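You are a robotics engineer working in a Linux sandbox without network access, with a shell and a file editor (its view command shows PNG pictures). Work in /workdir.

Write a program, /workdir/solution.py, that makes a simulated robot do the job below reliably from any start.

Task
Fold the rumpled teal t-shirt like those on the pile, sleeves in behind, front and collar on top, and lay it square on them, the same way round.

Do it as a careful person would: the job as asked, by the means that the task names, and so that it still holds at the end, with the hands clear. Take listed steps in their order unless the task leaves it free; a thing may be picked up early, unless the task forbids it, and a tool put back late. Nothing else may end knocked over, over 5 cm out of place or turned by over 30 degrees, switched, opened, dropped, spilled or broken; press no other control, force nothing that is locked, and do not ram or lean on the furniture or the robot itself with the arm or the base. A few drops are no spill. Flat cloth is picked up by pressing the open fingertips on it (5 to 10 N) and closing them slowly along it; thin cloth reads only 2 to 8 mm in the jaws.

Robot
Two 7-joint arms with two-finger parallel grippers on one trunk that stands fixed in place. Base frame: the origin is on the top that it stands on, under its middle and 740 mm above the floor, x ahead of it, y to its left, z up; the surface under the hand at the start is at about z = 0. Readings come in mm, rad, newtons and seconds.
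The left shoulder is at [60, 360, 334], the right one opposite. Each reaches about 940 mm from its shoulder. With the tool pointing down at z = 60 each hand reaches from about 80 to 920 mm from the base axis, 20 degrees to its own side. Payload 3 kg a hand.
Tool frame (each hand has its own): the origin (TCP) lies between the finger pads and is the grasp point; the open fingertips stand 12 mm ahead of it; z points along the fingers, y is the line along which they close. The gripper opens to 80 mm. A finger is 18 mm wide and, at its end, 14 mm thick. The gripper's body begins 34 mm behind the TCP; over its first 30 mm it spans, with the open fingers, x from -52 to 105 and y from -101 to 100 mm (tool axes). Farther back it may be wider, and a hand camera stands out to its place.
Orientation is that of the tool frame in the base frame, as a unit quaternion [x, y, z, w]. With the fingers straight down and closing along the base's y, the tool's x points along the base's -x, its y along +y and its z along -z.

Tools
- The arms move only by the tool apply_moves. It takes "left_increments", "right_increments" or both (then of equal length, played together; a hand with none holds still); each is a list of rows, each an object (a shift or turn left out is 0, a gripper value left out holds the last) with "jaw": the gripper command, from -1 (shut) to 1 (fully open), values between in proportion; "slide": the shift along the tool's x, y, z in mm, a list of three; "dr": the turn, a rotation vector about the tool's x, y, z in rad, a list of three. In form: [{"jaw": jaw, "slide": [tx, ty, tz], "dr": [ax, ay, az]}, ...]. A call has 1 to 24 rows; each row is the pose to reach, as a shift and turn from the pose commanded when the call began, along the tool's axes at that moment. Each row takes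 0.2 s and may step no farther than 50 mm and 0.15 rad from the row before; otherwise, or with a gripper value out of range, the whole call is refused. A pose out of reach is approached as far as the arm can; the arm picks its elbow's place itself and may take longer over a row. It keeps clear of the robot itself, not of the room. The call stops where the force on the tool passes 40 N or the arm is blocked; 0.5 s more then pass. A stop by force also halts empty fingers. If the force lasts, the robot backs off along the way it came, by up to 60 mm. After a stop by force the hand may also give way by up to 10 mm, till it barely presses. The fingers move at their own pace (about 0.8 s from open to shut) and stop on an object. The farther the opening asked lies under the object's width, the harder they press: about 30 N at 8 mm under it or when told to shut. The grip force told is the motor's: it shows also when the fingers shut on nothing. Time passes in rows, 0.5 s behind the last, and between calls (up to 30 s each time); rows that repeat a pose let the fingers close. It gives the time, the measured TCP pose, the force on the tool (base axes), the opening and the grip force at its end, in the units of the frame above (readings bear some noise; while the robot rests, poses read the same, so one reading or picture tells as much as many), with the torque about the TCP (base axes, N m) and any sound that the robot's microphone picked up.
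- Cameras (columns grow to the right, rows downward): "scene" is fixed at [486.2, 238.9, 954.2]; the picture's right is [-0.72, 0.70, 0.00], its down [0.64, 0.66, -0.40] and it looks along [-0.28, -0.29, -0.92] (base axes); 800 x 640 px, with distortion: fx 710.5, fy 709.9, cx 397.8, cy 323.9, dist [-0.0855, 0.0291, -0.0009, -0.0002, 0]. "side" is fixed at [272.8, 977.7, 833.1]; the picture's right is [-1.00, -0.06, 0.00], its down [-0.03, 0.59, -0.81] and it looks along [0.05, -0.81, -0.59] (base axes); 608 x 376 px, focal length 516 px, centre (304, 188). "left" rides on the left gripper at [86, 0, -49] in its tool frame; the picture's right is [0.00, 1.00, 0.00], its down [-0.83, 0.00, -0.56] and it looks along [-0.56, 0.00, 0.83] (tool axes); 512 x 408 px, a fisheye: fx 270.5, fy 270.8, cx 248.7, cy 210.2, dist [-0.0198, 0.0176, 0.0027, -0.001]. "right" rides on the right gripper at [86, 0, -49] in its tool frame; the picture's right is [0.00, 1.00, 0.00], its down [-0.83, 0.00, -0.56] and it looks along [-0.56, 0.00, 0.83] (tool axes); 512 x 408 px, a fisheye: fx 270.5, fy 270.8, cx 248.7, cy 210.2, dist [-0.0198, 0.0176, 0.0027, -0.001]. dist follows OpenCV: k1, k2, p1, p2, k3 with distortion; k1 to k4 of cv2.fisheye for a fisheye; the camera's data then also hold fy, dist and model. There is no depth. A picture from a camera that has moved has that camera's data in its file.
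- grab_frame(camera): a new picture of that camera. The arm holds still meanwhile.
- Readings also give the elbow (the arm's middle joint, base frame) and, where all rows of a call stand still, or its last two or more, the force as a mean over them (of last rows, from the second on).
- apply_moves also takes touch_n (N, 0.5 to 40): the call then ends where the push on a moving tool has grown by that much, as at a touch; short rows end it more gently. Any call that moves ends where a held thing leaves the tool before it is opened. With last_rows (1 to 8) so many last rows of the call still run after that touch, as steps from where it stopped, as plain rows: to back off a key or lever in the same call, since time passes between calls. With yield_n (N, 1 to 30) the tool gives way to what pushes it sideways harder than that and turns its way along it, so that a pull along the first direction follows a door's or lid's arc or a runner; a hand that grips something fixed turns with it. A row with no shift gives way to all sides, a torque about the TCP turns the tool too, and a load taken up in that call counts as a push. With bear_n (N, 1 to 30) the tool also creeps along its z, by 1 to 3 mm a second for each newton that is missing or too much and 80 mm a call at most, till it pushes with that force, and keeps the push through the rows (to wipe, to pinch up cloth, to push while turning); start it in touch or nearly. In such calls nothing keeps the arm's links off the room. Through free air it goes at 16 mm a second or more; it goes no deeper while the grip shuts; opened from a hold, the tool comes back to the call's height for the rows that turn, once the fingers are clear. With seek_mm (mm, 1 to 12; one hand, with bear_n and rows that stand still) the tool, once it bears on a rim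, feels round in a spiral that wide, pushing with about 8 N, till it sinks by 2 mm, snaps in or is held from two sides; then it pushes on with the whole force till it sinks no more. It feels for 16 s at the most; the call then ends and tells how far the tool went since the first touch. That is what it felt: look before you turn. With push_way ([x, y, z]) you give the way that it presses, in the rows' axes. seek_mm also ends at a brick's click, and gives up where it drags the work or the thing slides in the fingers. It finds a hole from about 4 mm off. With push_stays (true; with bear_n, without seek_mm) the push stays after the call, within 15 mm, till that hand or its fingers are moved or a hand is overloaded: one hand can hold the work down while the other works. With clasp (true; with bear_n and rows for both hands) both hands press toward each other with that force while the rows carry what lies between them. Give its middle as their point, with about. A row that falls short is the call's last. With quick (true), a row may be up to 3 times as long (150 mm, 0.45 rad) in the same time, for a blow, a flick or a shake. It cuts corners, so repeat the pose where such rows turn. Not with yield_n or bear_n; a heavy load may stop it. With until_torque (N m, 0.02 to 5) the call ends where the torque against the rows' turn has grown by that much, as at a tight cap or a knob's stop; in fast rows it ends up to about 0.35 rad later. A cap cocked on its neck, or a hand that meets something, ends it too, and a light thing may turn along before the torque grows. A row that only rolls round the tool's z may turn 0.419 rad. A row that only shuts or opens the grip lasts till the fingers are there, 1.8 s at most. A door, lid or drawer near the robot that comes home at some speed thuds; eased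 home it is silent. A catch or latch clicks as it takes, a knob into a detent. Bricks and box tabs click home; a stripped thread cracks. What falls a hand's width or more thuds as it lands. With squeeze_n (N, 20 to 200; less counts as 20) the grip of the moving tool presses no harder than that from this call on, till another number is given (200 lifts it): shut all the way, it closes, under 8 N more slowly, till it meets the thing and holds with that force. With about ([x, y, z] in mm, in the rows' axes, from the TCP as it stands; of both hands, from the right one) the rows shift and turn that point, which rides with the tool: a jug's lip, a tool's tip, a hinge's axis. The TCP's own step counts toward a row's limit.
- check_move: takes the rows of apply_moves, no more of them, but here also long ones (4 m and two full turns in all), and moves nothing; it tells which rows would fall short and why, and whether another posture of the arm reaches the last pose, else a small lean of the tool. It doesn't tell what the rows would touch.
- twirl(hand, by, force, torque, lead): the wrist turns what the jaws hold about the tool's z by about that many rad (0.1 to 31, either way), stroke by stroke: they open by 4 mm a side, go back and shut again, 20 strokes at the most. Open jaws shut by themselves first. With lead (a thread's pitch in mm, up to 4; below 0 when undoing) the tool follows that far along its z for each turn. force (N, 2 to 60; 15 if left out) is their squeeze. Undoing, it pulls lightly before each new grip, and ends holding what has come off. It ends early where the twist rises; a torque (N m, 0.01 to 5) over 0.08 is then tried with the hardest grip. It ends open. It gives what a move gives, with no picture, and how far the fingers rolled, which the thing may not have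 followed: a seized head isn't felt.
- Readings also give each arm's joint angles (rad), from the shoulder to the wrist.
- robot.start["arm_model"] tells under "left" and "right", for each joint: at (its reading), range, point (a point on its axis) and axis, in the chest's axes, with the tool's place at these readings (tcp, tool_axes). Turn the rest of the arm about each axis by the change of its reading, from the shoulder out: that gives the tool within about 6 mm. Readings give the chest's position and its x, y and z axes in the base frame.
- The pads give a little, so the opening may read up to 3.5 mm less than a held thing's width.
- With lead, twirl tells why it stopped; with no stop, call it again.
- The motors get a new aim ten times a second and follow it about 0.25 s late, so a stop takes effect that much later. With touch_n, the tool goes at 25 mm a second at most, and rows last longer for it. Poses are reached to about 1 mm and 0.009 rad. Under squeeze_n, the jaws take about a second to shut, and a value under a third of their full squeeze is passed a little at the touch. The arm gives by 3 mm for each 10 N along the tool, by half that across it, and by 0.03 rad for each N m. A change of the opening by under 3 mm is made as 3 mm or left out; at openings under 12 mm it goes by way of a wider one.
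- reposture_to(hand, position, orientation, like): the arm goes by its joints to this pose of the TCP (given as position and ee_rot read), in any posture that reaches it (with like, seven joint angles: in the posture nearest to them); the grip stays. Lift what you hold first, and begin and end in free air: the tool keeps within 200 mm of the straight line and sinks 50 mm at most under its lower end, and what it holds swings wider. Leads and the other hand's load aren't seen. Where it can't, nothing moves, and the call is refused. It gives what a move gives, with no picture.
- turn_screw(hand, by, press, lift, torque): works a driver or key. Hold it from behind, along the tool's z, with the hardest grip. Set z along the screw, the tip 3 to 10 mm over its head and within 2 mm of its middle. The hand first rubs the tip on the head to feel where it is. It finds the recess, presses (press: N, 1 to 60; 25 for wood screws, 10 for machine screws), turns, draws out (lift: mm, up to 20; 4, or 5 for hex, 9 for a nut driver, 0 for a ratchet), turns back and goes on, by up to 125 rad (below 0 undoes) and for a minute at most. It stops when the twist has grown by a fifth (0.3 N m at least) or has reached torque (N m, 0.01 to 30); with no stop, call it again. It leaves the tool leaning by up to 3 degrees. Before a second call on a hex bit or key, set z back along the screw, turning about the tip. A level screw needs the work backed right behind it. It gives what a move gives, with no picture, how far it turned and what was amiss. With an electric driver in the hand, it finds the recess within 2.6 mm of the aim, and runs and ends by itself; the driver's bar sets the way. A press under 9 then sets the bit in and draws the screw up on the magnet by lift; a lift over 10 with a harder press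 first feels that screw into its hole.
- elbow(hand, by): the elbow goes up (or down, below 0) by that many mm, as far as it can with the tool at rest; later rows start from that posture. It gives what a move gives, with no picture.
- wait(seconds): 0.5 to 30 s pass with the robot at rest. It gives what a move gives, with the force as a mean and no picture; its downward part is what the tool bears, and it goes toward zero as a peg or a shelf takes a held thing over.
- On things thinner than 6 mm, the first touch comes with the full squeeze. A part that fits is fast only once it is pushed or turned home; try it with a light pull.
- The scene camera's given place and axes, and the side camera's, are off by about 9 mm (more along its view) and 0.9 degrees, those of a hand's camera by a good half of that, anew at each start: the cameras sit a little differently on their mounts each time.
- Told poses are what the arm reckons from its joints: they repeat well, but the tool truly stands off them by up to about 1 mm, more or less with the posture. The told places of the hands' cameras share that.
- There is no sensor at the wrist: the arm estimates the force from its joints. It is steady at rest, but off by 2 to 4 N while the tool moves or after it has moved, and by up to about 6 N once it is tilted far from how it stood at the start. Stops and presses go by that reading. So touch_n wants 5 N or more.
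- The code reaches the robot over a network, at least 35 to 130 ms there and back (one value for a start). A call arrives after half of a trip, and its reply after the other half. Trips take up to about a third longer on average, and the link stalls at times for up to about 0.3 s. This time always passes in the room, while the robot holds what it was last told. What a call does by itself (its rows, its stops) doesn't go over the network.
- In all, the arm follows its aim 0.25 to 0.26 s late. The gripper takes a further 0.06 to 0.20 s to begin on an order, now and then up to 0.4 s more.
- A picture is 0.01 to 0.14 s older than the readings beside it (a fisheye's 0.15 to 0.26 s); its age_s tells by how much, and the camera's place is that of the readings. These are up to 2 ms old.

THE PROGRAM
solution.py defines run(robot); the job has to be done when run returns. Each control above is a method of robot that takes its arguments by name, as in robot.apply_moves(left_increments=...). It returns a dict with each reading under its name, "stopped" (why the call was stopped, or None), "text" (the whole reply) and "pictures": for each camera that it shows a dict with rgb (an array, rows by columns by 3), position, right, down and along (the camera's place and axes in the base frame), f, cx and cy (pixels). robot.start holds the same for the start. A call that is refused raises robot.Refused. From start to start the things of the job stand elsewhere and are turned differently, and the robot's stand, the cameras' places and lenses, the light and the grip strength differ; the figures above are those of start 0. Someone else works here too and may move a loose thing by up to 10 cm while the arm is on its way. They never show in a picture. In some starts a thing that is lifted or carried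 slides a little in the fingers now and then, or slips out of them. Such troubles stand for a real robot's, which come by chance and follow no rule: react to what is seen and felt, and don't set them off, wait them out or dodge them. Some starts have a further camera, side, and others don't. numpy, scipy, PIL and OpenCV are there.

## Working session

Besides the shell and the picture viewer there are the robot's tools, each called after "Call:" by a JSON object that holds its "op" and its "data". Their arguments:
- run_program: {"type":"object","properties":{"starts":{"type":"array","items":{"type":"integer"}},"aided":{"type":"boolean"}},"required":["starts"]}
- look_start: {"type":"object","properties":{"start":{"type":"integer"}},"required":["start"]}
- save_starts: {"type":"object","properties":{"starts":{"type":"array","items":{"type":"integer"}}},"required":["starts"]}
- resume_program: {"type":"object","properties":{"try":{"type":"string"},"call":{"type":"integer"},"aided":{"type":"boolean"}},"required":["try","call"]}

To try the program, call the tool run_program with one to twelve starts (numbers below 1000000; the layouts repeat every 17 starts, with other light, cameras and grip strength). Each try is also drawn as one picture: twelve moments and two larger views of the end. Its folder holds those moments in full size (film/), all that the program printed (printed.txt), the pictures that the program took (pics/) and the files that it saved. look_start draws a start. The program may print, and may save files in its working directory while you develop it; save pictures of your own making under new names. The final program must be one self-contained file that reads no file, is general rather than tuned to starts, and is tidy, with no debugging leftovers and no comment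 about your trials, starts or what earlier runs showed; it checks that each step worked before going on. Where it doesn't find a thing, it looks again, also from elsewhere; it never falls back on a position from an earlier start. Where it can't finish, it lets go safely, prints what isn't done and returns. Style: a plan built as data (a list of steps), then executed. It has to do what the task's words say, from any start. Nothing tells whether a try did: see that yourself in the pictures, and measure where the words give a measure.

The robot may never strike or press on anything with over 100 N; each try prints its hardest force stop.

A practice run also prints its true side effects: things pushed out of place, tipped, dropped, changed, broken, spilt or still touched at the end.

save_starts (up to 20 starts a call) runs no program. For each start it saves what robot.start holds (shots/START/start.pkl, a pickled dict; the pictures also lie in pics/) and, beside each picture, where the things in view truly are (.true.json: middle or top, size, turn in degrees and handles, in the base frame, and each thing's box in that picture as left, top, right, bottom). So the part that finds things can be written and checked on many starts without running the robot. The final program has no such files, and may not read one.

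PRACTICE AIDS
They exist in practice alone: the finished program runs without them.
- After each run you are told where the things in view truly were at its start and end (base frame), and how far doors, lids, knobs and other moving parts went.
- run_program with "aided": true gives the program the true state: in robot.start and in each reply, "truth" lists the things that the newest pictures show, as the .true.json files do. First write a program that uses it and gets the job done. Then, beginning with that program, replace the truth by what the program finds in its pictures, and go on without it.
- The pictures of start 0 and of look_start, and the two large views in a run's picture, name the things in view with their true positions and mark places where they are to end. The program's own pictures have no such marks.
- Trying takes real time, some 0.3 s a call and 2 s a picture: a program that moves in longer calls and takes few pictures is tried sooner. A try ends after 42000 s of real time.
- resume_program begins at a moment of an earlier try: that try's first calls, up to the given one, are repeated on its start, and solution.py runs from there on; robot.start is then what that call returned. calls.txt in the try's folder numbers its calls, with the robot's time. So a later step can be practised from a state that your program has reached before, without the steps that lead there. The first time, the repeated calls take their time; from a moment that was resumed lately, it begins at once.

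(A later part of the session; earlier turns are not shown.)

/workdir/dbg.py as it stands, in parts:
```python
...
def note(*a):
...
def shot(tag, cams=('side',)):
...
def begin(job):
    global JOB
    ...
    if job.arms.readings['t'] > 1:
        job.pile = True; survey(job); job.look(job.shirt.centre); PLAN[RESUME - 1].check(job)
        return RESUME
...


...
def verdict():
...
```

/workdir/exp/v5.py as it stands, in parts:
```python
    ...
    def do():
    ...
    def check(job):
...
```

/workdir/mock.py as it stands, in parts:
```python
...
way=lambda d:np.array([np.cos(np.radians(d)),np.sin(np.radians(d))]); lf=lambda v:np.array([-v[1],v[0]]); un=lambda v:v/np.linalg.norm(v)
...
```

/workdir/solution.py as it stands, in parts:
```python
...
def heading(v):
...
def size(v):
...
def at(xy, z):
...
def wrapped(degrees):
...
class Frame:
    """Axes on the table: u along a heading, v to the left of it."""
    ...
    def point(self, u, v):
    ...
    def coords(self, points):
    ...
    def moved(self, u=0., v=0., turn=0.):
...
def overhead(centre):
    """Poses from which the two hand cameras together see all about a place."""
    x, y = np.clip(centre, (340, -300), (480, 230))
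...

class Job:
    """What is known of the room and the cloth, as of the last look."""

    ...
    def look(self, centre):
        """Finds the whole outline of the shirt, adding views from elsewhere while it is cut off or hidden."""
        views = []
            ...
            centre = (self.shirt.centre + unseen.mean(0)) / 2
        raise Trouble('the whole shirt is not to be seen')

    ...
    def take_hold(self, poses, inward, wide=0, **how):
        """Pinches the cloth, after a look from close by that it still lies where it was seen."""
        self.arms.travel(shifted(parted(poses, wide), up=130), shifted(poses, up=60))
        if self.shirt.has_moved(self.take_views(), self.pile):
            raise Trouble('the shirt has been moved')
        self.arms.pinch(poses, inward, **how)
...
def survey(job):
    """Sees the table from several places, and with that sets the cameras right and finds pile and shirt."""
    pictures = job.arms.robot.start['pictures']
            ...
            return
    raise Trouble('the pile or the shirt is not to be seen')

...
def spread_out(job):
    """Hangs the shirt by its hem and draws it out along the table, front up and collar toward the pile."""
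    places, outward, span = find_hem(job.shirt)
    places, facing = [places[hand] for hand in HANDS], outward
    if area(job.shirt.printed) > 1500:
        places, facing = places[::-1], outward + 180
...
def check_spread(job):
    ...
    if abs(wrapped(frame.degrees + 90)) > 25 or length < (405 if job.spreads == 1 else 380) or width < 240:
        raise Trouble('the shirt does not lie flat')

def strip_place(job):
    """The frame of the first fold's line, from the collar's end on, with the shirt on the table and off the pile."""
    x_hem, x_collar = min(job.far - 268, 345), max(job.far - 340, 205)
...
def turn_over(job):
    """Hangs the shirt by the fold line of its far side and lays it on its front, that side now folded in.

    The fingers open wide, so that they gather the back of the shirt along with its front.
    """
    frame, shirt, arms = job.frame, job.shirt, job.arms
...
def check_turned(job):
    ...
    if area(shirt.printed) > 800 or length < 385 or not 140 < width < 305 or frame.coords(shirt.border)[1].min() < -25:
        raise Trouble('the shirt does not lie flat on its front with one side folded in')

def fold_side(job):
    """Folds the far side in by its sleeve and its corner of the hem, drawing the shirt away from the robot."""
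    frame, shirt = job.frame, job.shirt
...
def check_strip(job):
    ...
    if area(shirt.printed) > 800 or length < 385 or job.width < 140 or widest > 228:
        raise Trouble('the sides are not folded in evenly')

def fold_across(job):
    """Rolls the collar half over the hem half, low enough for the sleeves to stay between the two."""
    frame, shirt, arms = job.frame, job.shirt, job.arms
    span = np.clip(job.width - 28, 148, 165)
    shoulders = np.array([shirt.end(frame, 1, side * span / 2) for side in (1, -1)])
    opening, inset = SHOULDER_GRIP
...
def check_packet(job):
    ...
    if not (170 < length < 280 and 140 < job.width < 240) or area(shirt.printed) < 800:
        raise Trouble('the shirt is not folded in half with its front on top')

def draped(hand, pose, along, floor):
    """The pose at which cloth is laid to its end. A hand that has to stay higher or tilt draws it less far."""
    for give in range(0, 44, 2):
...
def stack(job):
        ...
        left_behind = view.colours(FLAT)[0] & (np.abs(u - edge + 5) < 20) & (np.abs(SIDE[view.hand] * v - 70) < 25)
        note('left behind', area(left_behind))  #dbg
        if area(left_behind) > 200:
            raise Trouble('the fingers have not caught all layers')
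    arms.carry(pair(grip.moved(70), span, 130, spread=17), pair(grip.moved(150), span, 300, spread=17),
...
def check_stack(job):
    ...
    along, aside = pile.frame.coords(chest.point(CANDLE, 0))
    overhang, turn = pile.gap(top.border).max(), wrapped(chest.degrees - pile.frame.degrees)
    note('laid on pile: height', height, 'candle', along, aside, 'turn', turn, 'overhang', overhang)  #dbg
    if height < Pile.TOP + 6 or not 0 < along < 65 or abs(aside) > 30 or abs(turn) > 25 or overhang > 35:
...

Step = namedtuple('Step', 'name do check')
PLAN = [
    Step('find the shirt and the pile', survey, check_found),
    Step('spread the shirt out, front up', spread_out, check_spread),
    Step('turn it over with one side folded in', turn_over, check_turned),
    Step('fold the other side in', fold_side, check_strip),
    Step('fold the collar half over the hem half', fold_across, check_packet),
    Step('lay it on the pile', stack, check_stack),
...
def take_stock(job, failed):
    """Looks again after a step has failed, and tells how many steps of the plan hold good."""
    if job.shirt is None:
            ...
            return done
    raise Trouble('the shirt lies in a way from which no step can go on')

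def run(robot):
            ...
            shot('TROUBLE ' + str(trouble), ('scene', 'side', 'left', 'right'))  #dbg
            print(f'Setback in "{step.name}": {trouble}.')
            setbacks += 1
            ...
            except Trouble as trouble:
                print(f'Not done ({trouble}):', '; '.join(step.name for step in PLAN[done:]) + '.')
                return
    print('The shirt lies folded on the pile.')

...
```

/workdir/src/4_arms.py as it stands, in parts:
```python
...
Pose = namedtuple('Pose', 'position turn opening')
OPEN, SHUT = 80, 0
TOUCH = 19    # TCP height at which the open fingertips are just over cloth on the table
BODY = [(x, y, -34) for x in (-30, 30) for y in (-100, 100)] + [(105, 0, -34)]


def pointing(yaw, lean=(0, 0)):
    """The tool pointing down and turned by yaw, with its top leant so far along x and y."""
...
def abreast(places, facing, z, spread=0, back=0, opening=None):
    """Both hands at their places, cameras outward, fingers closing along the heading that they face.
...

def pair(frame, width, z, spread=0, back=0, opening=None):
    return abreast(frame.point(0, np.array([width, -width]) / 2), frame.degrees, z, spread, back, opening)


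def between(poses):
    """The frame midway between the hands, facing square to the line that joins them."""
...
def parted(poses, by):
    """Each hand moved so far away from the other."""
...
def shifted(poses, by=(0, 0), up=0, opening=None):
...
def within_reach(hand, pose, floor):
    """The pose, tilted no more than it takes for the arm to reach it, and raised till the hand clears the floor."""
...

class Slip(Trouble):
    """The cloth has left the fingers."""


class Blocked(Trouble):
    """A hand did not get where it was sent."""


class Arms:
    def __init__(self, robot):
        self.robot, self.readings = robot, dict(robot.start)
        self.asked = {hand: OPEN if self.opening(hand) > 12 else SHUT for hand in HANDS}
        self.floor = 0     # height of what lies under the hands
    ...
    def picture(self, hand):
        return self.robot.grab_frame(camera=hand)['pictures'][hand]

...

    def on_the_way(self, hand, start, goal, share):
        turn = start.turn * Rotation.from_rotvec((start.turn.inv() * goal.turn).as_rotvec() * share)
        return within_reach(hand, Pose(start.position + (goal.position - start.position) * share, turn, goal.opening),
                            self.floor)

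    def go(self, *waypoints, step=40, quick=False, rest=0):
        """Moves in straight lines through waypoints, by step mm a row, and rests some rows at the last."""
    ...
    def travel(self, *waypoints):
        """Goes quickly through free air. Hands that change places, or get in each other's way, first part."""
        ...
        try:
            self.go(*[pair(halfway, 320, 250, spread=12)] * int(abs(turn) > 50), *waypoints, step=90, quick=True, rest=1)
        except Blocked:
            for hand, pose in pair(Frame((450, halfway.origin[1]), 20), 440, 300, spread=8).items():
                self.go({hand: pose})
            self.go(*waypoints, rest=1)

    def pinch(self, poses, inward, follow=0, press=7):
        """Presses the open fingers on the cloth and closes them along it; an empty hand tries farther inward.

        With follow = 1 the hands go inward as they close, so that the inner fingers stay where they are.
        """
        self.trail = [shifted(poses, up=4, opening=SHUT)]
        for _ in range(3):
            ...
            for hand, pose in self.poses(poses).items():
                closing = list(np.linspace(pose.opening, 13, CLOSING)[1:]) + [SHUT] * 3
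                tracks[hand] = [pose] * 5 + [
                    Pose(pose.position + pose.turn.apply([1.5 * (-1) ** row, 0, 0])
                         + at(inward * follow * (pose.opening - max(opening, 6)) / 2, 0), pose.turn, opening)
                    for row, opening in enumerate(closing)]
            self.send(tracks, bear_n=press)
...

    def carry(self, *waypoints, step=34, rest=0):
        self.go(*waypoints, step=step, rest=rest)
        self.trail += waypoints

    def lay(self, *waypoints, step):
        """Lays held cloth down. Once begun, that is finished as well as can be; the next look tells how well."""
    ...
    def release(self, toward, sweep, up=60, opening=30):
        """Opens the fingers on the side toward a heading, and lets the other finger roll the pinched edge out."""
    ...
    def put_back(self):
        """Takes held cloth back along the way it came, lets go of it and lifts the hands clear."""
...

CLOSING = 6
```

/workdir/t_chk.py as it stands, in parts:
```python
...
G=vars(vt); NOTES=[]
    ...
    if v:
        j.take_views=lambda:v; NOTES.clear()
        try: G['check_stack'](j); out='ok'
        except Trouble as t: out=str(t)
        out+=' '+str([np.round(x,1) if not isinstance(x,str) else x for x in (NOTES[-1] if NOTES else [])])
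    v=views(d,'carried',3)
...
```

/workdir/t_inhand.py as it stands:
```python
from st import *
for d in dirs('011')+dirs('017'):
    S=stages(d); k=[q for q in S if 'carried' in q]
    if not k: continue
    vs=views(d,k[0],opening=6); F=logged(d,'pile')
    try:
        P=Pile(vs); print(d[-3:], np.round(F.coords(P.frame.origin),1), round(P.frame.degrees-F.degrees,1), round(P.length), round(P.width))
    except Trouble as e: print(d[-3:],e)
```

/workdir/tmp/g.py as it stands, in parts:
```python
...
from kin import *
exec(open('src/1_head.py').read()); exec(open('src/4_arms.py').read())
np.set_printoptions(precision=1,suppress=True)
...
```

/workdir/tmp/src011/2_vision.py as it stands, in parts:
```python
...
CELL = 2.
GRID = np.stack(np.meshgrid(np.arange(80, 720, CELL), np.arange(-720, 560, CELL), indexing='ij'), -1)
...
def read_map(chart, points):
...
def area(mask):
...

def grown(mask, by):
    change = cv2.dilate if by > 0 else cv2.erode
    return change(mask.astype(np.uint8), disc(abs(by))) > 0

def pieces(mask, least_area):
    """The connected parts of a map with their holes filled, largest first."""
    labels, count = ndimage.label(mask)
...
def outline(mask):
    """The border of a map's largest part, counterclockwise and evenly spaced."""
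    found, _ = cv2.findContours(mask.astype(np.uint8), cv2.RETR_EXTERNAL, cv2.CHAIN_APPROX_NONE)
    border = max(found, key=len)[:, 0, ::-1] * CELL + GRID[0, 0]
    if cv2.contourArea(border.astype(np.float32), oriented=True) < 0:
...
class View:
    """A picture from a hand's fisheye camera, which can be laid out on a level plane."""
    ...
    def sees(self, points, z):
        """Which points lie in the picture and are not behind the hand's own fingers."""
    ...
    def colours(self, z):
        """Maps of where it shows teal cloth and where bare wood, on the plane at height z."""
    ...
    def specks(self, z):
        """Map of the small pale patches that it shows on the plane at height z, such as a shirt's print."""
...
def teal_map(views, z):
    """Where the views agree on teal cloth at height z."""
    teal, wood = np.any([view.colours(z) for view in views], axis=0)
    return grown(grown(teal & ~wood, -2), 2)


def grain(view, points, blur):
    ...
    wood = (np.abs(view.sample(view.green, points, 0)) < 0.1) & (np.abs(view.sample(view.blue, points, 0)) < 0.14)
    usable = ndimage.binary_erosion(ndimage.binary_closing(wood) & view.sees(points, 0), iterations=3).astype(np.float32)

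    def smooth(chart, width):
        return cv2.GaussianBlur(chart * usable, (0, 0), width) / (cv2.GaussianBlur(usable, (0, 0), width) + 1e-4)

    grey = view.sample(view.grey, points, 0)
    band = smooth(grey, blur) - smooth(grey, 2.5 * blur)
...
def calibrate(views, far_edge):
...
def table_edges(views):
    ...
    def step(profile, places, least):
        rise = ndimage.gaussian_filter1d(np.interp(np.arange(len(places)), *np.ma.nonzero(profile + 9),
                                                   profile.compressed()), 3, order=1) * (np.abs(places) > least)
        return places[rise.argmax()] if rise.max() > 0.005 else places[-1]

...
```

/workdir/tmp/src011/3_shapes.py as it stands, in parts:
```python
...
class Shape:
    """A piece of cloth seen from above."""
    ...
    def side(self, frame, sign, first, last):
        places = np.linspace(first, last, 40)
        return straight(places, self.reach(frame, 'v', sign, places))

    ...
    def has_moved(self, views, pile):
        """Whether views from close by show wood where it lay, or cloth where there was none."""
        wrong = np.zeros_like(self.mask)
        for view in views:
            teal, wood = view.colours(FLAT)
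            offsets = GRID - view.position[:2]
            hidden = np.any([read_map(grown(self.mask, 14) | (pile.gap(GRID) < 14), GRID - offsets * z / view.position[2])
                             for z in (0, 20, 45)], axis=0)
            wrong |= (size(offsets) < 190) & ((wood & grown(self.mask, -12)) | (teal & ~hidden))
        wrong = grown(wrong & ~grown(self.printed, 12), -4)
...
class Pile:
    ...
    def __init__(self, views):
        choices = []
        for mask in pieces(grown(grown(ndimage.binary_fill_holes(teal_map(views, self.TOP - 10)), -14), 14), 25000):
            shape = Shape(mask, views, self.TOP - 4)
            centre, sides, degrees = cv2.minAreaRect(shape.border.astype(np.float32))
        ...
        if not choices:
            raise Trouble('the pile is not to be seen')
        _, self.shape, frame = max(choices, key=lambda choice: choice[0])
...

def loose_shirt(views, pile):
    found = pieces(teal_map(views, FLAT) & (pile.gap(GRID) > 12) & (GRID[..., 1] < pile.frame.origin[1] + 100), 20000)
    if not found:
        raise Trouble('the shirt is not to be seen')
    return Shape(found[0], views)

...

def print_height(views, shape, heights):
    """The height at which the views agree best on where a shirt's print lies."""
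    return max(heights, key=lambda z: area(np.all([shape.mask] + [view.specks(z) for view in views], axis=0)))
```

```bash
cd /workdir && cp -r src tmp/src017 && cat > src/1_head.py <<'E'
"""Folds the rumpled t-shirt like those on the pile and lays it square on them.

The shirt is hung by its hem and laid out front up. It is turned over about one side's fold line,
which makes the first side fold; the other side is folded in; the collar half goes over the hem half.
The packet is then taken by its open end and laid on the pile. Each step of PLAN ends with a look
through the hand cameras and a check of what they show.

Lengths are in mm and angles in degrees, in the base frame.
"""
from collections import namedtuple
from contextlib import suppress

import cv2
import numpy as np
from scipy import ndimage
from scipy.spatial.transform import Rotation

HANDS = ('left', 'right')
SIDE = {'left': 1, 'right': -1}
SHOULDER = {'left': np.array([60., 360., 334.]), 'right': np.array([60., -360., 334.])}

HEM_LENGTH = 304
CANDLE = 133    # from the top of the collar to the middle of the printed candle
FLAT = 3        # height of cloth that lies on the table


class Trouble(Exception):
    """A step did not work."""


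class Slip(Trouble):
    """The cloth has left the fingers."""


class Blocked(Trouble):
    """A hand did not get where it was sent."""


# ---------------------------------------------------------------- geometry

E
sed -n '/^def way/,$p' tmp/src017/1_head.py >> src/1_head.py
python - <<'E'
import re
def sub(s,a,b):
    assert s.count(a)==1,(a,s.count(a)); return s.replace(a,b)
p='src/2_vision.py'; s=open(p).read()
s=sub(s,'''    found, _ = cv2.findContours(mask.astype(np.uint8), cv2.RETR_EXTERNAL, cv2.CHAIN_APPROX_NONE)
''','''    if area(mask) < 400:
        raise Trouble('the cloth is not to be seen')
    found, _ = cv2.findContours(mask.astype(np.uint8), cv2.RETR_EXTERNAL, cv2.CHAIN_APPROX_NONE)
''')
s=sub(s,'''    """Where the views agree on teal cloth at height z."""
    teal, wood = np.any([view.colours(z) for view in views], axis=0)
    return grown(grown(teal & ~wood, -2), 2)
''','''    """Where the views agree on teal cloth at height z. A print on it does not count as wood."""
    teal, wood = np.any([(view.colours(z)[0], view.colours(z)[1] & ~view.specks(z)) for view in views], axis=0)
    return grown(grown(teal & ~wood, -2), 2)
''')
s=sub(s,'''    usable = ndimage.binary_erosion(ndimage.binary_closing(wood) & view.sees(points, 0), iterations=3).astype(np.float32)

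    def smooth(chart, width):
        return cv2.GaussianBlur(chart * usable, (0, 0), width) / (cv2.GaussianBlur(usable, (0, 0), width) + 1e-4)
''','''    usable = ndimage.binary_erosion(ndimage.binary_closing(wood) & view.sees(points, 0), iterations=3)

    def smooth(chart, width):
        weight = cv2.GaussianBlur(usable.astype(np.float32), (0, 0), width)
        return cv2.GaussianBlur(chart * usable, (0, 0), width) / (weight + 1e-4)
''')
s=sub(s,'''        rise = ndimage.gaussian_filter1d(np.interp(np.arange(len(places)), *np.ma.nonzero(profile + 9),
                                                   profile.compressed()), 3, order=1) * (np.abs(places) > least)
''','''        filled = np.interp(np.arange(len(places)), np.flatnonzero(~np.ma.getmaskarray(profile)), profile.compressed())
        rise = ndimage.gaussian_filter1d(filled, 3, order=1) * (np.abs(places) > least)
''')
s=sub(s,'''    """The connected parts of a map''','''    """The connected parts of a map''')
s=sub(s,'''def grown(mask, by):
''','''def grown(mask, by):
    """A map's parts grown by so much, or shrunk if that is below 0."""
''')
open(p,'w').write(s)

p='src/3_shapes.py'; s=open(p).read()
s=sub(s,'''        wrong = np.zeros_like(self.mask)
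        for view in views:
            teal, wood = view.colours(FLAT)
            offsets = GRID - view.position[:2]
            hidden = np.any([read_map(grown(self.mask, 14) | (pile.gap(GRID) < 14), GRID - offsets * z / view.position[2])
                             for z in (0, 20, 45)], axis=0)
''','''        wrong, cloth = np.zeros_like(self.mask), grown(self.mask, 14) | (pile.gap(GRID) < 14)
        for view in views:
            teal, wood = view.colours(FLAT)
            offsets = GRID - view.position[:2]
            hidden = np.any([read_map(cloth, GRID - offsets * z / view.position[2]) for z in (0, 20, 45)], axis=0)
''')
s=sub(s,'''        places = np.linspace(first, last, 40)
''','''        """Offset and slope of one of its sides, between two values of u."""
        places = np.linspace(first, last, 40)
''')
s=sub(s,'''        for mask in pieces(grown(grown(ndimage.binary_fill_holes(teal_map(views, self.TOP - 10)), -14), 14), 25000):
''','''        teal = ndimage.binary_fill_holes(teal_map(views, self.TOP - 10))
        for mask in pieces(grown(grown(teal, -14), 14), 25000):
''')
s=sub(s,'''def loose_shirt(views, pile):
    found = pieces(teal_map(views, FLAT) & (pile.gap(GRID) > 12) & (GRID[..., 1] < pile.frame.origin[1] + 100), 20000)
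''','''def loose_shirt(views, pile):
    """The largest piece of teal cloth beside the pile."""
    beside = (pile.gap(GRID) > 12) & (GRID[..., 1] < pile.frame.origin[1] + 100)
    found = pieces(teal_map(views, FLAT) & beside, 20000)
''')
open(p,'w').write(s)

p='src/4_arms.py'; s=open(p).read()
s=sub(s,'''BODY = [(x, y, -34) for x in (-30, 30) for y in (-100, 100)] + [(105, 0, -34)]
''','''BODY = [(x, y, -34) for x in (-30, 30) for y in (-100, 100)] + [(105, 0, -34)]    # a gripper's lowest corners
''')
s=sub(s,'''class Slip(Trouble):
    """The cloth has left the fingers."""


class Blocked(Trouble):
    """A hand did not get where it was sent."""


class Arms:
''','''class Arms:
    """Moves the hands, given as a dict of poses by hand."""

''')
s=sub(s,'''def pair(frame, width, z, spread=0, back=0, opening=None):
''','''def pair(frame, width, z, spread=0, back=0, opening=None):
    """Both hands abreast on either side of a frame's origin, facing along it."""
''')
s=sub(s,'''    def pinch(self, poses, inward, follow=0, press=7):
        """Presses the open fingers on the cloth and closes them along it; an empty hand tries farther inward.

        With follow = 1 the hands go inward as they close, so that the inner fingers stay where they are.
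        """
''','''    def untwist(self):
        """Brings an arm whose elbow has wandered aside back to the posture that it began with."""
        for hand in HANDS:
            if abs(self.readings[hand + '_joint angles'][2]) > 0.8:
                with suppress(self.robot.Refused):
                    self.readings.update(self.robot.reposture_to(
                        hand=hand, position=list(self.readings[hand + '_position']),
                        orientation=list(self.readings[hand + '_ee_rot']),
                        like=list(self.robot.start[hand + '_joint angles'])))

    def pinch(self, poses, inward, press):
        """Presses the open fingers on the cloth and closes them along it; an empty hand tries farther inward."""
''')
s=sub(s,'''                closing = list(np.linspace(pose.opening, 13, CLOSING)[1:]) + [SHUT] * 3
                tracks[hand] = [pose] * 5 + [
                    Pose(pose.position + pose.turn.apply([1.5 * (-1) ** row, 0, 0])
                         + at(inward * follow * (pose.opening - max(opening, 6)) / 2, 0), pose.turn, opening)
''','''                closing = list(np.linspace(pose.opening, 13, 6)[1:]) + [SHUT] * 3
                tracks[hand] = [pose] * 5 + [
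                    Pose(pose.position + pose.turn.apply([1.5 * (-1) ** row, 0, 0]), pose.turn, opening)
''')
s=sub(s,'''    def carry(self, *waypoints, step=34, rest=0):
''','''    def carry(self, *waypoints, step=34, rest=0):
        """Moves held cloth, and keeps the way in mind in case it has to be put back."""
''')
s=sub(s,'''    def on_the_way(self, hand, start, goal, share):
        turn = start.turn * Rotation.from_rotvec((start.turn.inv() * goal.turn).as_rotvec() * share)
        return within_reach(hand, Pose(start.position + (goal.position - start.position) * share, turn, goal.opening),
                            self.floor)
''','''    def on_the_way(self, hand, start, goal, share):
        position = start.position + (goal.position - start.position) * share
        turn = start.turn * Rotation.from_rotvec((start.turn.inv() * goal.turn).as_rotvec() * share)
        return within_reach(hand, Pose(position, turn, goal.opening), self.floor)
''')
s=sub(s,'''        try:
            self.go(*[pair(halfway, 320, 250, spread=12)] * int(abs(turn) > 50), *waypoints, step=90, quick=True, rest=1)
        except Blocked:
            for hand, pose in pair(Frame((450, halfway.origin[1]), 20), 440, 300, spread=8).items():
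                self.go({hand: pose})
''','''        detour = [pair(halfway, 320, 250, spread=12)] if abs(turn) > 50 else []
        try:
            self.go(*detour, *waypoints, step=90, quick=True, rest=1)
        except Blocked:
            for hand, pose in pair(Frame((450, halfway.origin[1]), 20), 440, 300, spread=8).items():
                self.go({hand: pose})
            self.untwist()
''')
s=s[:s.index("CLOSING = 6")]
open(p,'w').write(s)
E
cat > src/5_steps.py <<'E'
# ---------------------------------------------------------------- the job

HALF = 89    # half the width of a folded shirt


def overhead(centre):
    """Poses from which the two hand cameras together see all about a place."""
    x, y = np.clip(centre, (340, -300), (480, 230))
    return abreast([(x, y + 190), (max(x, 400), y - 190)], 0, 310, spread=-10, opening=OPEN)


VIEWPOINTS = [
    {'left': Pose(at((340, 210), 340), pointing(0), OPEN),
     'right': Pose(at((360, -230), 340), pointing(0), OPEN)},
    {'left': Pose(at((430, 330), 280), pointing(-45, (0, -5)), OPEN),
     'right': Pose(at((430, -200), 230), pointing(45, (0, 5)), OPEN)},
    overhead((420, -180)), overhead((380, 200)), overhead((360, -300)),
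]


class Job:
    """What is known of the room and the cloth, as of the last look."""

    def __init__(self, robot):
        self.arms, self.cameras = Arms(robot), {hand: {} for hand in HANDS}
        self.far = self.right = None      # the table's edges
        self.pile = self.shirt = None
        self.frame = self.width = None    # how the shirt lies, as the last check found it
        self.on_pile, self.setbacks = False, 0

    def take_views(self):
        return [View(self.arms.picture(hand), hand, self.arms.opening(hand), **self.cameras[hand]) for hand in HANDS]

    def look(self, centre):
        """Finds the whole outline of the shirt, adding views from elsewhere while it is cut off or hidden."""
        views = []
        for elsewhere in ((0, 130), (0, -260), (0, 0)):
            self.arms.travel(overhead(centre))
            views += self.take_views()
            try:
                self.shirt = loose_shirt(views, self.pile)
            except Trouble:
                centre = centre + elsewhere
                continue
            rim = outline(grown(self.shirt.mask, 6))[None]
            unseen = rim[~np.any([view.sees(rim, FLAT) for view in views], axis=0)]
            if len(unseen) < 25:
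                return
            centre = (self.shirt.centre + unseen.mean(0)) / 2
        raise Trouble('the whole shirt is not to be seen')

    def look_at_pile(self):
        views = []
        for aside in (0, -110, 110):
            self.arms.travel(overhead(self.pile.frame.origin + (0, aside)))
            views += self.take_views()
            with suppress(Trouble):
                self.pile = Pile(views)
                return
        raise Trouble('the pile is not to be seen')

    def take_hold(self, poses, inward, wide=0, press=7):
        """Pinches the cloth, after a look from close by that it still lies where it was seen."""
        self.arms.travel(shifted(parted(poses, wide), up=130), shifted(poses, up=60))
        if self.shirt.has_moved(self.take_views(), self.pile):
            raise Trouble('the shirt has been moved')
        self.arms.pinch(poses, inward, press)


def survey(job):
    """Sees the table from several places, and with that sets the cameras right and finds pile and shirt."""
    pictures = job.arms.robot.start['pictures']
    views = [] if job.setbacks else [View(pictures[hand], hand, OPEN) for hand in HANDS if hand in pictures]
    for count, poses in enumerate(VIEWPOINTS, 1):
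        job.arms.go(poses, step=90, quick=True, rest=2)
        views += job.take_views()
        if count < 3:
            continue
        mounts = calibrate(views, table_edges(views)[0])
        job.far, job.right = table_edges(views)
        for hand in HANDS:
            wood = np.median([view.wood for view in views if view.hand == hand], axis=0)
            job.cameras[hand] = dict(mount=mounts[hand], wood=wood)
        with suppress(Trouble):
            job.pile = Pile(views)
            job.shirt = loose_shirt(views, job.pile)
            note('table', job.far, job.right, 'pile', job.pile.frame.origin, job.pile.frame.degrees, job.pile.length, job.pile.width)  #dbg
            return
    raise Trouble('the pile or the shirt is not to be seen')


def check_found(job):
    _, outward, span = find_hem(job.shirt)
    if job.shirt.area < 55000 or area(job.shirt.printed) > 1500 or not (200 < span < 295 and -60 < outward < 120):
        raise Trouble('the shirt does not lie on its front with its hem where both hands can take it')


def spread_out(job):
    """Hangs the shirt by its hem and draws it out along the table, front up and collar toward the pile.

    Toward the end the left hand leans aside, to keep clear of the right arm.
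    """
    places, outward, span = find_hem(job.shirt)
    places, arms = [places[hand] for hand in HANDS], job.arms
    poses = abreast(places, outward, TOUCH, spread=3, opening=36)
    job.take_hold(poses, -way(outward), wide=20)
    hem, x = between(poses).origin, min(job.far - 18, 570) - span / 2
    first = min(job.pile.shape.border[:, 1].min() - 3, 120)
    last = max(first - 445, job.right + 25, -440)
    note('hem', places, outward, span, 'lay', x, first, last)  #dbg
    arms.carry(pair(Frame(hem - 30 * way(outward), outward), size(places[0] - places[1]), 120, spread=6),
               pair(Frame((x, (hem[1] + first) / 2 - 45), max(outward, 45)), span, 450, spread=15),
               pair(Frame((x, first), 90), span, 440, spread=15), step=42)
    shot('hang')  #dbg
    xs = max(x - span / 2, 276 if last < -270 else 0), x + span / 2
    arms.lay(pair(Frame((x, (first + last) / 2), 90), span, 235, spread=15, back=(-10, 0)),
             abreast([(x, 0.2 * first + 0.8 * last) for x in xs], 90, 110, spread=(-6, 15), back=(-12, -6)),
             abreast([(x, last) for x in xs], 90, 26, spread=(-12, 12), back=(-15, -10)), step=42)
    shot('laid')  #dbg
    arms.release(-90, sweep=25, up=100)
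    job.look(np.array([x, last + 195]))


def check_spread(job):
    frame = job.frame = find_chest(job.shirt)
    length, width = job.shirt.end(frame, 1, 0, 80), job.shirt.squared(frame, 230, 380)[1]
    note('flat', frame.origin, frame.degrees, length, width, job.shirt.area)  #dbg
    if abs(wrapped(frame.degrees + 90)) > 25 or length < 375 or width < 240:
        raise Trouble('the shirt does not lie flat')


def strip_place(job):
    """The frame of the first fold's line, from the collar's end on, with the shirt on the table and off the pile."""
    x_hem, x_collar = min(job.far - 268, 345), max(job.far - 340, 205)
    across = np.linspace(-10, 240, 26)
    for y in np.arange(40, -220, -5):
        frame = Frame((x_collar, y), heading((x_hem - x_collar, -345)))
        frame = frame.moved(0, -45 * frame.u[0])
        gap = job.pile.gap(frame.point(np.interp(across, (-10, 50, 140, 240), (12, 0, 0, 25)), across)).min()
        if gap >= 75 or (gap >= 25 and frame.point(430, 0)[1] < job.right + 20):
            break
    return frame


def turn_over(job):
    """Hangs the shirt by the fold line of its far side and lays it on its front, that side now folded in.

    The fingers open wide, so that they gather the back of the shirt along with its front.
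    """
    frame, shirt, arms = job.frame, job.shirt, job.arms
    opening, line = 56, HALF + 3
    low = shirt.end(frame, 1, HALF, 30) - 50
    side = np.dot(shirt.side(frame, 1, 250, low), (1, low))
    places = frame.point(np.array([45, low]), np.array([line, side - (HEM_LENGTH / 2 - 3 - line)]))
    span = size(places[0] - places[1])
    grip = Frame(places.mean(0), heading(places[0] - places[1]) - 90)
    job.take_hold(pair(grip, span, TOUCH, spread=-4, opening=opening), -grip.u)
    strip, taut = strip_place(job), span + 6
    fold = strip.moved(45 + taut / 2, 0, 90)
    note('turn', places, 'side', side, 'strip', strip.origin, strip.degrees)  #dbg
    arms.carry(pair(grip.moved(-70), taut, 170, spread=-4), pair(grip.moved(-130), taut, 375, spread=-4),
               pair(fold.moved(360), taut, 370, spread=-4), step=38, rest=1)
    shot('up', HANDS)  #dbg
    arms.lay(pair(fold.moved(85), taut, 85, spread=-4),
             pair(fold.moved(opening / 2 - 4), taut, 24, spread=-6, back=(12, 0)), step=32)
    arms.release(fold.degrees + 180, sweep=2, opening=50)
    job.look(strip.point(215, 150))


def check_turned(job):
    shirt, frame = job.shirt, Frame(job.shirt.centre, -82)
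    offset, slope = shirt.side(frame, -1, -130, 190)
    frame = frame.moved(0, offset, np.degrees(np.arctan(slope)))
    frame = job.frame = frame.moved(shirt.end(frame, -1, 40))
    length, astray = shirt.end(frame, 1, 120, 60), -frame.coords(shirt.border)[1].min()
    width = np.nanmedian(shirt.reach(frame, 'v', 1, np.linspace(250, length - 30, 20)))
    note('turned', frame.origin, frame.degrees, 'length', length, 'width', width, 'out', astray, 'print', area(shirt.printed))  #dbg
    if area(shirt.printed) > 800 or length < 375 or not 140 < width < 305 or astray > 25:
        raise Trouble('the shirt does not lie flat on its front with one side folded in')


def fold_side(job):
    """Folds the far side in by its sleeve and its corner of the hem, drawing the shirt away from the robot."""
    frame, shirt = job.frame, job.shirt
    slack = np.array([34, 18])    # cloth that the fold takes up, at the sleeve and at the hem

    def on_table(us, vs):
        return np.minimum(vs, (job.far - 22 - frame.point(us, 0)[:, 0]) / frame.v[0])

    us = np.arange(30, 200, CELL)
    reach = on_table(us, ndimage.minimum_filter1d(np.nan_to_num(shirt.reach(frame, 'v', 1, us)), 15))
    sleeve = np.argmax(reach - 0.1 * np.abs(us - 80))
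    hem = frame.coords(shirt.border[np.argmax(shirt.border @ (frame.u + frame.v))])[0] - 21
    us = np.array([us[sleeve], hem])
    vs = on_table(us, np.array([reach[sleeve], np.nanmin(shirt.reach(frame, 'v', 1, [hem - 8, hem]))]) - 6)
    job.take_hold(abreast(frame.point(us, vs), frame.degrees + 90, TOUCH, spread=-4, opening=32), -frame.v)
    pull = np.clip(min(job.far - 208, 365) - frame.point(hem, 0)[0], 15, 70)
    frame = frame.moved(hem, HALF + pull, -np.clip(frame.degrees + 87, 0, 10)).moved(-hem, -HALF)
    radii = vs - 2 * HALF - slack / 2
    note('side', us, vs, radii, 'pull', pull, 'aim', frame.origin, frame.degrees)  #dbg
    arc = [abreast(frame.point(us, vs - radii * (1 - np.cos(np.pi * share))), frame.degrees + 90,
                   TOUCH + 6 + np.array([7, 2]) * share + 0.78 * np.maximum(radii, 0) * np.sin(np.pi * share),
                   spread=-4, back=8 * share) for share in (0, 0.2, 0.35, 0.5, 0.65, 0.8, 1)]
    job.arms.lay(*arc, step=30)
    job.arms.release(frame.degrees - 90, sweep=45)
    job.look(frame.point(215, HALF))


def check_strip(job):
    shirt = job.shirt
    frame, job.width = shirt.squared(Frame(shirt.centre, 93), -180, 170)
    frame = job.frame = frame.moved(shirt.end(frame, -1, 0, 60))
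    length, widest = shirt.end(frame, 1, 45, 10), np.ptp(frame.coords(shirt.border)[1])
    note('strip', frame.origin, frame.degrees, 'length', length, 'width', job.width, widest, 'print', area(shirt.printed))  #dbg
    if area(shirt.printed) > 800 or length < 375 or job.width < 140 or widest > 228:
        raise Trouble('the sides are not folded in evenly')


def fold_across(job):
    """Rolls the collar half over the hem half, low enough for the sleeves to stay between the two.

    The shirt is first slid along till the left arm reaches the hem, which is looked for again on the way.
    """
    frame, shirt, arms = job.frame, job.shirt, job.arms
    span, opening, inset, height = np.clip(job.width - 28, 148, 165), 50, 14, 85
    shoulders = np.array([shirt.end(frame, 1, side * span / 2) for side in (1, -1)])
    grip, skew = frame.moved(shoulders.mean() - inset), np.degrees(np.arctan((shoulders[0] - shoulders[1]) / span))
    poses = pair(grip.moved(turn=-skew), span, TOUCH + 2, spread=14, back=4, opening=opening)
    job.take_hold(poses, -frame.u, wide=30)
    slides = np.arange(0, 220, 5)
    slide = slides[np.argmax(size(frame.point(slides + 20, span / 2) - SHOULDER['left'][:2]) < 735)]
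    taut = span + 2
    note('across', span, shoulders, 'slide', slide)  #dbg
    arms.carry(pair(grip.moved(slide - 35, 0, -skew), taut, 110 if slide > 50 else height, spread=(15, 20)),
               pair(grip.moved(slide - 160), taut, height, spread=(15, 20)),
               pair(frame.moved(slide + 120, 0, skew), taut, height, spread=(15, 20)), step=30, rest=1)
    shot('rolled')  #dbg
    below = teal_map(job.take_views(), FLAT + 3) & (np.abs(frame.coords(GRID)[1]) < 130) & (job.pile.gap(GRID) > 0)
    hem = frame.moved(Shape(below).end(frame, -1, 0, 60))
    note('hem now', frame.coords(hem.origin)[0])  #dbg
    end = hem.moved(inset + opening / 2, 0, skew)
    arms.lay(pair(end.moved(35), taut, 70, spread=(15, 20)), pair(end, taut, 30, spread=14), step=25)
    shot('folded')  #dbg
    arms.release(frame.degrees + 180, sweep=55, up=70)
    job.look(hem.point(110, 0))


def check_packet(job):
    shirt = job.shirt
    frame, job.width = shirt.squared(Frame(shirt.centre, 93), -75, 85)
    frame = job.frame = frame.moved(shirt.end(frame, 1, 0, 60))
    length = -frame.coords(shirt.border)[0].min()
    note('packet', frame.origin, frame.degrees, 'length', length, 'width', job.width, 'print', area(shirt.printed), 'area', shirt.area)  #dbg
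    if not (170 < length < 280 and 140 < job.width < 240) or area(shirt.printed) < 800:
        raise Trouble('the shirt is not folded in half with its front on top')


def lift_packet(job, span):
    """Lifts the folded shirt by its open end, and tells how far its fold hangs below the hands.

    The hands lean back, so that the outer fingers reach down to the table and sweep up the lowest layers.
    """
    frame, opening, margin = job.frame, 66, 8
    edge = np.mean([job.shirt.end(frame, -1, side * span / 2) for side in (1, -1)])
    grip = frame.moved(edge - margin + opening / 2)
    poses = pair(grip.moved(-1), span - 2, TOUCH + 7, spread=14, back=6, opening=opening)
    job.take_hold(poses, frame.u, wide=30, press=9)
    note('stack', span, edge)  #dbg
    job.arms.carry(pair(grip.moved(35), span, 65, spread=17), rest=1)
    u, v = frame.coords(GRID)
    for view in job.take_views():
        corner = (np.abs(u - edge + 5) < 20) & (np.abs(SIDE[view.hand] * v - 70) < 25)
        note('left behind', area(view.colours(FLAT)[0] & corner))  #dbg
        if area(view.colours(FLAT)[0] & corner) > 200:
            raise Trouble('the fingers have not caught all layers')
    halfway = Frame((450, job.pile.frame.origin[1] - 120), (grip.degrees + job.pile.frame.degrees) / 2)
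    job.arms.carry(pair(grip.moved(70), span, 130, spread=17), pair(grip.moved(150), span, 300, spread=17),
                   pair(halfway, span, 310, spread=17))
    return 21 - (edge - margin + opening)


def seek_pile(job, span):
    """Holds the packet beyond the pile's fold, and finds the pile anew if it has been moved."""
    views = []
    for place in ((145, 0), (190, -110), (60, -220)):
        job.arms.carry(pair(job.pile.frame.moved(*place), span, 300, spread=14), rest=1)
        shot('carried', ())  #dbg
        views += job.take_views()
        with suppress(Trouble):
            job.pile = Pile(views) if job.pile.has_moved(views) else job.pile
            return
    raise Trouble('the pile is not to be seen')


def draped(hand, pose, along, floor):
    """The pose at which cloth is laid to its end. A hand that has to stay higher or tilt draws it less far."""
    for give in range(0, 44, 2):
        got = within_reach(hand, pose._replace(position=pose.position + at(give * along, 0)), floor)
        off = got.position - pose.position + got.turn.apply([0, 0, 12]) - pose.turn.apply([0, 0, 12])
        if off[:2] @ along >= off[2] / 2:
            break
    return got


def stack(job):
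    """Carries the packet over, sets its fold on the pile's and lays it down from there."""
    arms, span = job.arms, 148
    length = lift_packet(job, span)
    seek_pile(job, span)
    pile, arms.floor = job.pile.frame.moved(turn=-2.5), Pile.TOP + 24
    collar = pile.moved(job.pile.length / 2 - length)
    end = {hand: draped(hand, pose, pile.u, arms.floor) for hand, pose in pair(collar, span, 78, spread=14).items()}
    arms.lay(pair(pile.moved(145), span, 300, spread=14),
             pair(pile.moved(120), span, Pile.TOP + length, spread=14),
             pair(pile.moved(40), span, Pile.TOP + 0.8 * length, spread=14),
             pair(collar.moved(40), span, 118, spread=14), end, step=25)
    job.on_pile = True
    shot('placed')  #dbg
    arms.release(pile.degrees + 180, sweep=12, up=70, opening=44)
    arms.floor = 0
    arms.travel(pair(pile.moved(60), 200, 220, spread=10),
                pair(pile.moved(max(10, 385 - pile.origin[0])), 240, 320, opening=OPEN))


def lies_square(views, pile):
    """Whether the views show a print above the pile's own, in line with it, and no cloth hanging out."""
    with suppress(Trouble):
        mask = teal_map(views, Pile.TOP + 10) & (pile.gap(GRID) < 80)
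        mask = (pieces(mask, 20000) or [mask])[0]
        height = print_height(views, mask, range(Pile.TOP - 6, Pile.TOP + 50, 6))
        top = Shape(mask, views, height)
        chest = find_chest(top, pile.frame.degrees)
        along, aside = pile.frame.coords(chest.point(CANDLE, 0))
        overhang, turn = pile.gap(top.border).max(), wrapped(chest.degrees - pile.frame.degrees)
        note('laid on pile: height', height, 'candle', along, aside, 'turn', turn, 'overhang', overhang)  #dbg
        return height >= Pile.TOP + 6 and -10 < along < 60 and abs(aside) < 30 and abs(turn) < 20 and overhang < 35
    return False


def check_stack(job):
    if not lies_square(job.take_views(), job.pile):
        job.arms.travel(overhead(job.pile.frame.origin))
        if not lies_square(job.take_views(), job.pile):
            raise Trouble('the shirt does not lie neat and square on the pile')
    verdict()  #dbg


# ---------------------------------------------------------------- the plan

Step = namedtuple('Step', 'name do check')
PLAN = [
    Step('find the shirt and the pile', survey, check_found),
    Step('spread the shirt out, front up', spread_out, check_spread),
    Step('turn it over with one side folded in', turn_over, check_turned),
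    Step('fold the other side in', fold_side, check_strip),
    Step('fold the collar half over the hem half', fold_across, check_packet),
    Step('lay it square on the pile', stack, check_stack),
]
MOST_SETBACKS = 6


def take_stock(job, failed):
    """Looks again after a step has failed, and tells how many steps of the plan hold good."""
    if job.shirt is None:
        return 0
    job.look_at_pile()
    job.look(job.shirt.centre)
    job.arms.untwist()
    for done in range(min(failed + 1, len(PLAN) - 1), 0, -1):
        with suppress(Trouble):
            PLAN[done - 1].check(job)
            return done
    raise Trouble('the shirt lies in a way from which no step can go on')


def attempt(job, done):
    """Does and checks the next step, and tells how many steps of the plan hold good after it."""
    step = PLAN[done]
    try:
        step.do(job)
        shot('END ' + step.do.__name__, ('scene', 'side'))  #dbg
        step.check(job)
        return done + 1
    except Trouble as trouble:
        shot('TROUBLE ' + str(trouble), ('scene', 'side', 'left', 'right'))  #dbg
        job.setbacks += 1
        if job.on_pile or job.setbacks > MOST_SETBACKS:
            raise
        print(f'Setback in "{step.name}": {trouble}.')
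    job.arms.put_back()
    return take_stock(job, done)


def run(robot):
    job, done = Job(robot), 0
    done = begin(job)  #dbg
    try:
        while done < len(PLAN):
            done = attempt(job, done)
        print('The shirt lies folded on the pile.')
    except (Trouble, ValueError, IndexError) as trouble:
        job.arms.put_back()
        print(f'Not done ({trouble}):', '; '.join(step.name for step in PLAN[done:]) + '.')
E
python - <<'E'
p='/workdir/src/3_shapes.py'; s=open(p).read()
s=s.replace("def print_height(views, shape, heights):","def print_height(views, mask, heights):").replace("np.all([shape.mask] + [view.specks(z)","np.all([mask] + [view.specks(z)")
open(p,'w').write(s)
s=open('/workdir/dbg.py').read()
s=s.replace("job.pile = True; survey(job);","job.setbacks = 1; survey(job);")
open('/workdir/dbg.py','w').write(s)
s=open('/workdir/t_chk.py').read()
s=s.replace("""        j.take_views=lambda:v; NOTES.clear()
        try: G['check_stack'](j); out='ok'
        except Trouble as t: out=str(t)
""","""        NOTES.clear(); out=str(G['lies_square'](v,j.pile))
""")
open('/workdir/t_chk.py','w').write(s)
E
./build.sh v0; ./mk_check.sh 0 7 12 2 2>&1 | cut -c1-220; python t_chk.py 011 017 | cut -c1-260; python t_inhand.py | tr '\n' ';'
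```

```text
Setback in "lay it square on the pile": the fingers have not caught all layers. [] arms []
Not done (the whole shirt is not to be seen): lay it square on the pile. [] arms []
0 t 98 stage 5 [] arms [('27', -18.0), ('28', -34.0), ('29', -34.0), ('30', -20.0)]
Setback in "lay it square on the pile": the fingers have not caught all layers. [] arms []
Not done (the pile is not to be seen): lay it square on the pile. [] arms []
7 t 96 stage 5 [] arms [('27', -28.0), ('28', -49.0), ('29', -53.0), ('30', -38.0), ('31', -1.0)]
Setback in "lay it square on the pile": the fingers have not caught all layers. [] arms []
Not done (the whole shirt is not to be seen): lay it square on the pile. [] arms []
12 t 99 stage 5 [] arms [('27', -20.0), ('28', -34.0), ('29', -35.0), ('30', -22.0)]
Setback in "lay it square on the pile": the fingers have not caught all layers. [] arms []
Not done (the whole shirt is not to be seen): lay it square on the pile. [] arms []
2 t 101 stage 5 [] arms [('27', -7.0), ('28', -15.0), ('29', -14.0), ('30', -6.0)]
011_start85 ['0', '1', '2', '23', '4'] False ['laid on pile: height', (78), 'candle', (37.8), (9.6), 'turn', (12.8), 'overhang', (49.7)] moved 0.0
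011_start86 ['0', '1', '2', '23', '4'] True ['laid on pile: height', (72), 'candle', (33.9), (13.7), 'turn', (5.5), 'overhang', (13.6)] moved 0.0
011_start87 ['0', '1', '2', '23', '4'] True ['laid on pile: height', (66), 'candle', (23.0), (1.4), 'turn', (-2.6), 'overhang', (19.7)] moved 0.0
011_start88 ['0', '1', '2', '23', '4'] False ['laid on pile: height', (66), 'candle', (28.4), (-6.6), 'turn', (-12.9), 'overhang', (45.0)] moved 0.0
011_start92 ['0', '1', '2', '23', '4'] True ['laid on pile: height', (66), 'candle', (29.0), (10.9), 'turn', (4.6), 'overhang', (16.8)] moved 0.0
011_start93 ['0', '1', '2', '23', '4'] True ['laid on pile: height', (66), 'candle', (32.3), (2.1), 'turn', (1.3), 'overhang', (17.3)] moved 0.0
011_start94 ['0', '1', '2', '23', '4'] False [] moved 0.0
011_start96 ['0', '1', '2', '23', '4'] True ['laid on pile: height', (72), 'candle', (36.0), (-7.0), 'turn', (-2.4), 'overhang', (28.1)] moved 0.0
011_start97 ['0', '1', '2', '23', '4'] True ['laid on pile: height', (66), 'candle', (40.5), (3.8), 'turn', (4.2), 'overhang', (14.7)] moved 0.0
011_start98 ['0', '1', '2', '23', '4'] True ['laid on pile: height', (66), 'candle', (20.4), (16.9), 'turn', (1.3), 'overhang', (15.2)] moved 0.0
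011_start99 ['0', '1', '2', '23', '4'] True ['laid on pile: height', (72), 'candle', (32.1), (16.1), 'turn', (5.8), 'overhang', (16.9)] moved 0.0
011_start101 ['0', '1', '2', '23', '4'] True ['laid on pile: height', (72), 'candle', (25.8), (8.3), 'turn', (-5.0), 'overhang', (19.0)] moved 0.0
017_start103 ['0', '1'] 
017_start104 ['0'] 
017_start106 ['0', '1'] 
017_start107 ['0', '1', '2', '23', '4'] 
017_start108 ['0', '1'] 
017_start109 ['0', '1', '2', '23', '4']  moved 0.0
017_start112 ['0', '1', '2', '23', '4'] True ['laid on pile: height', (72), 'candle', (58.6), (9.1), 'turn', (6.8), 'overhang', (15.4)] moved 0.0
017_start114 ['0', '1'] 
017_start115 ['0', "!(the shirt does not lie flat [('flat', array([ 210.8, -400.2]), np.float64(13.513094809262453), np.float64(414.2779361647552), np.float64(225.48620918139426), np.float64(70904.0))])", '2', '23'] 
017_start116 ['0', '1', '2', '23', '4'] True ['laid on pile: height', (66), 'candle', (14.6), (14.7), 'turn', (1.0), 'overhang', (26.4)] moved 0.0
017_start117 ['0'] 
017_start118 ['0', '1', '2', '23', '4'] 
t85 the pile is not to be seen;t86 [ 2.7 -1.1] -0.9 217 179;t87 [ 2.4 -1.3] 0.8 219 181;t88 the pile is not to be seen;t92 [ 3.4 -2.1] -0.5 218 181;t93 [4.6 1.6] 0.2 217 178;t94 [3.5 1.5] 0.5 218 181;t96 [3.7 0.4] 0.5 219 181;t97 [4.9 1.8] 1.3 217 180;t98 [ 0.2 -1.5] 0.4 219 181;t99 [2.5 0. ] 0.6 218 180;101 [3.4 0.4] 0.1 218 181;109 [ 2.5 -0.2] -0.5 219 179;112 [1.8 1.1] 0.5 218 180;116 [1.6 0.2] 0.2 218 181;
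```

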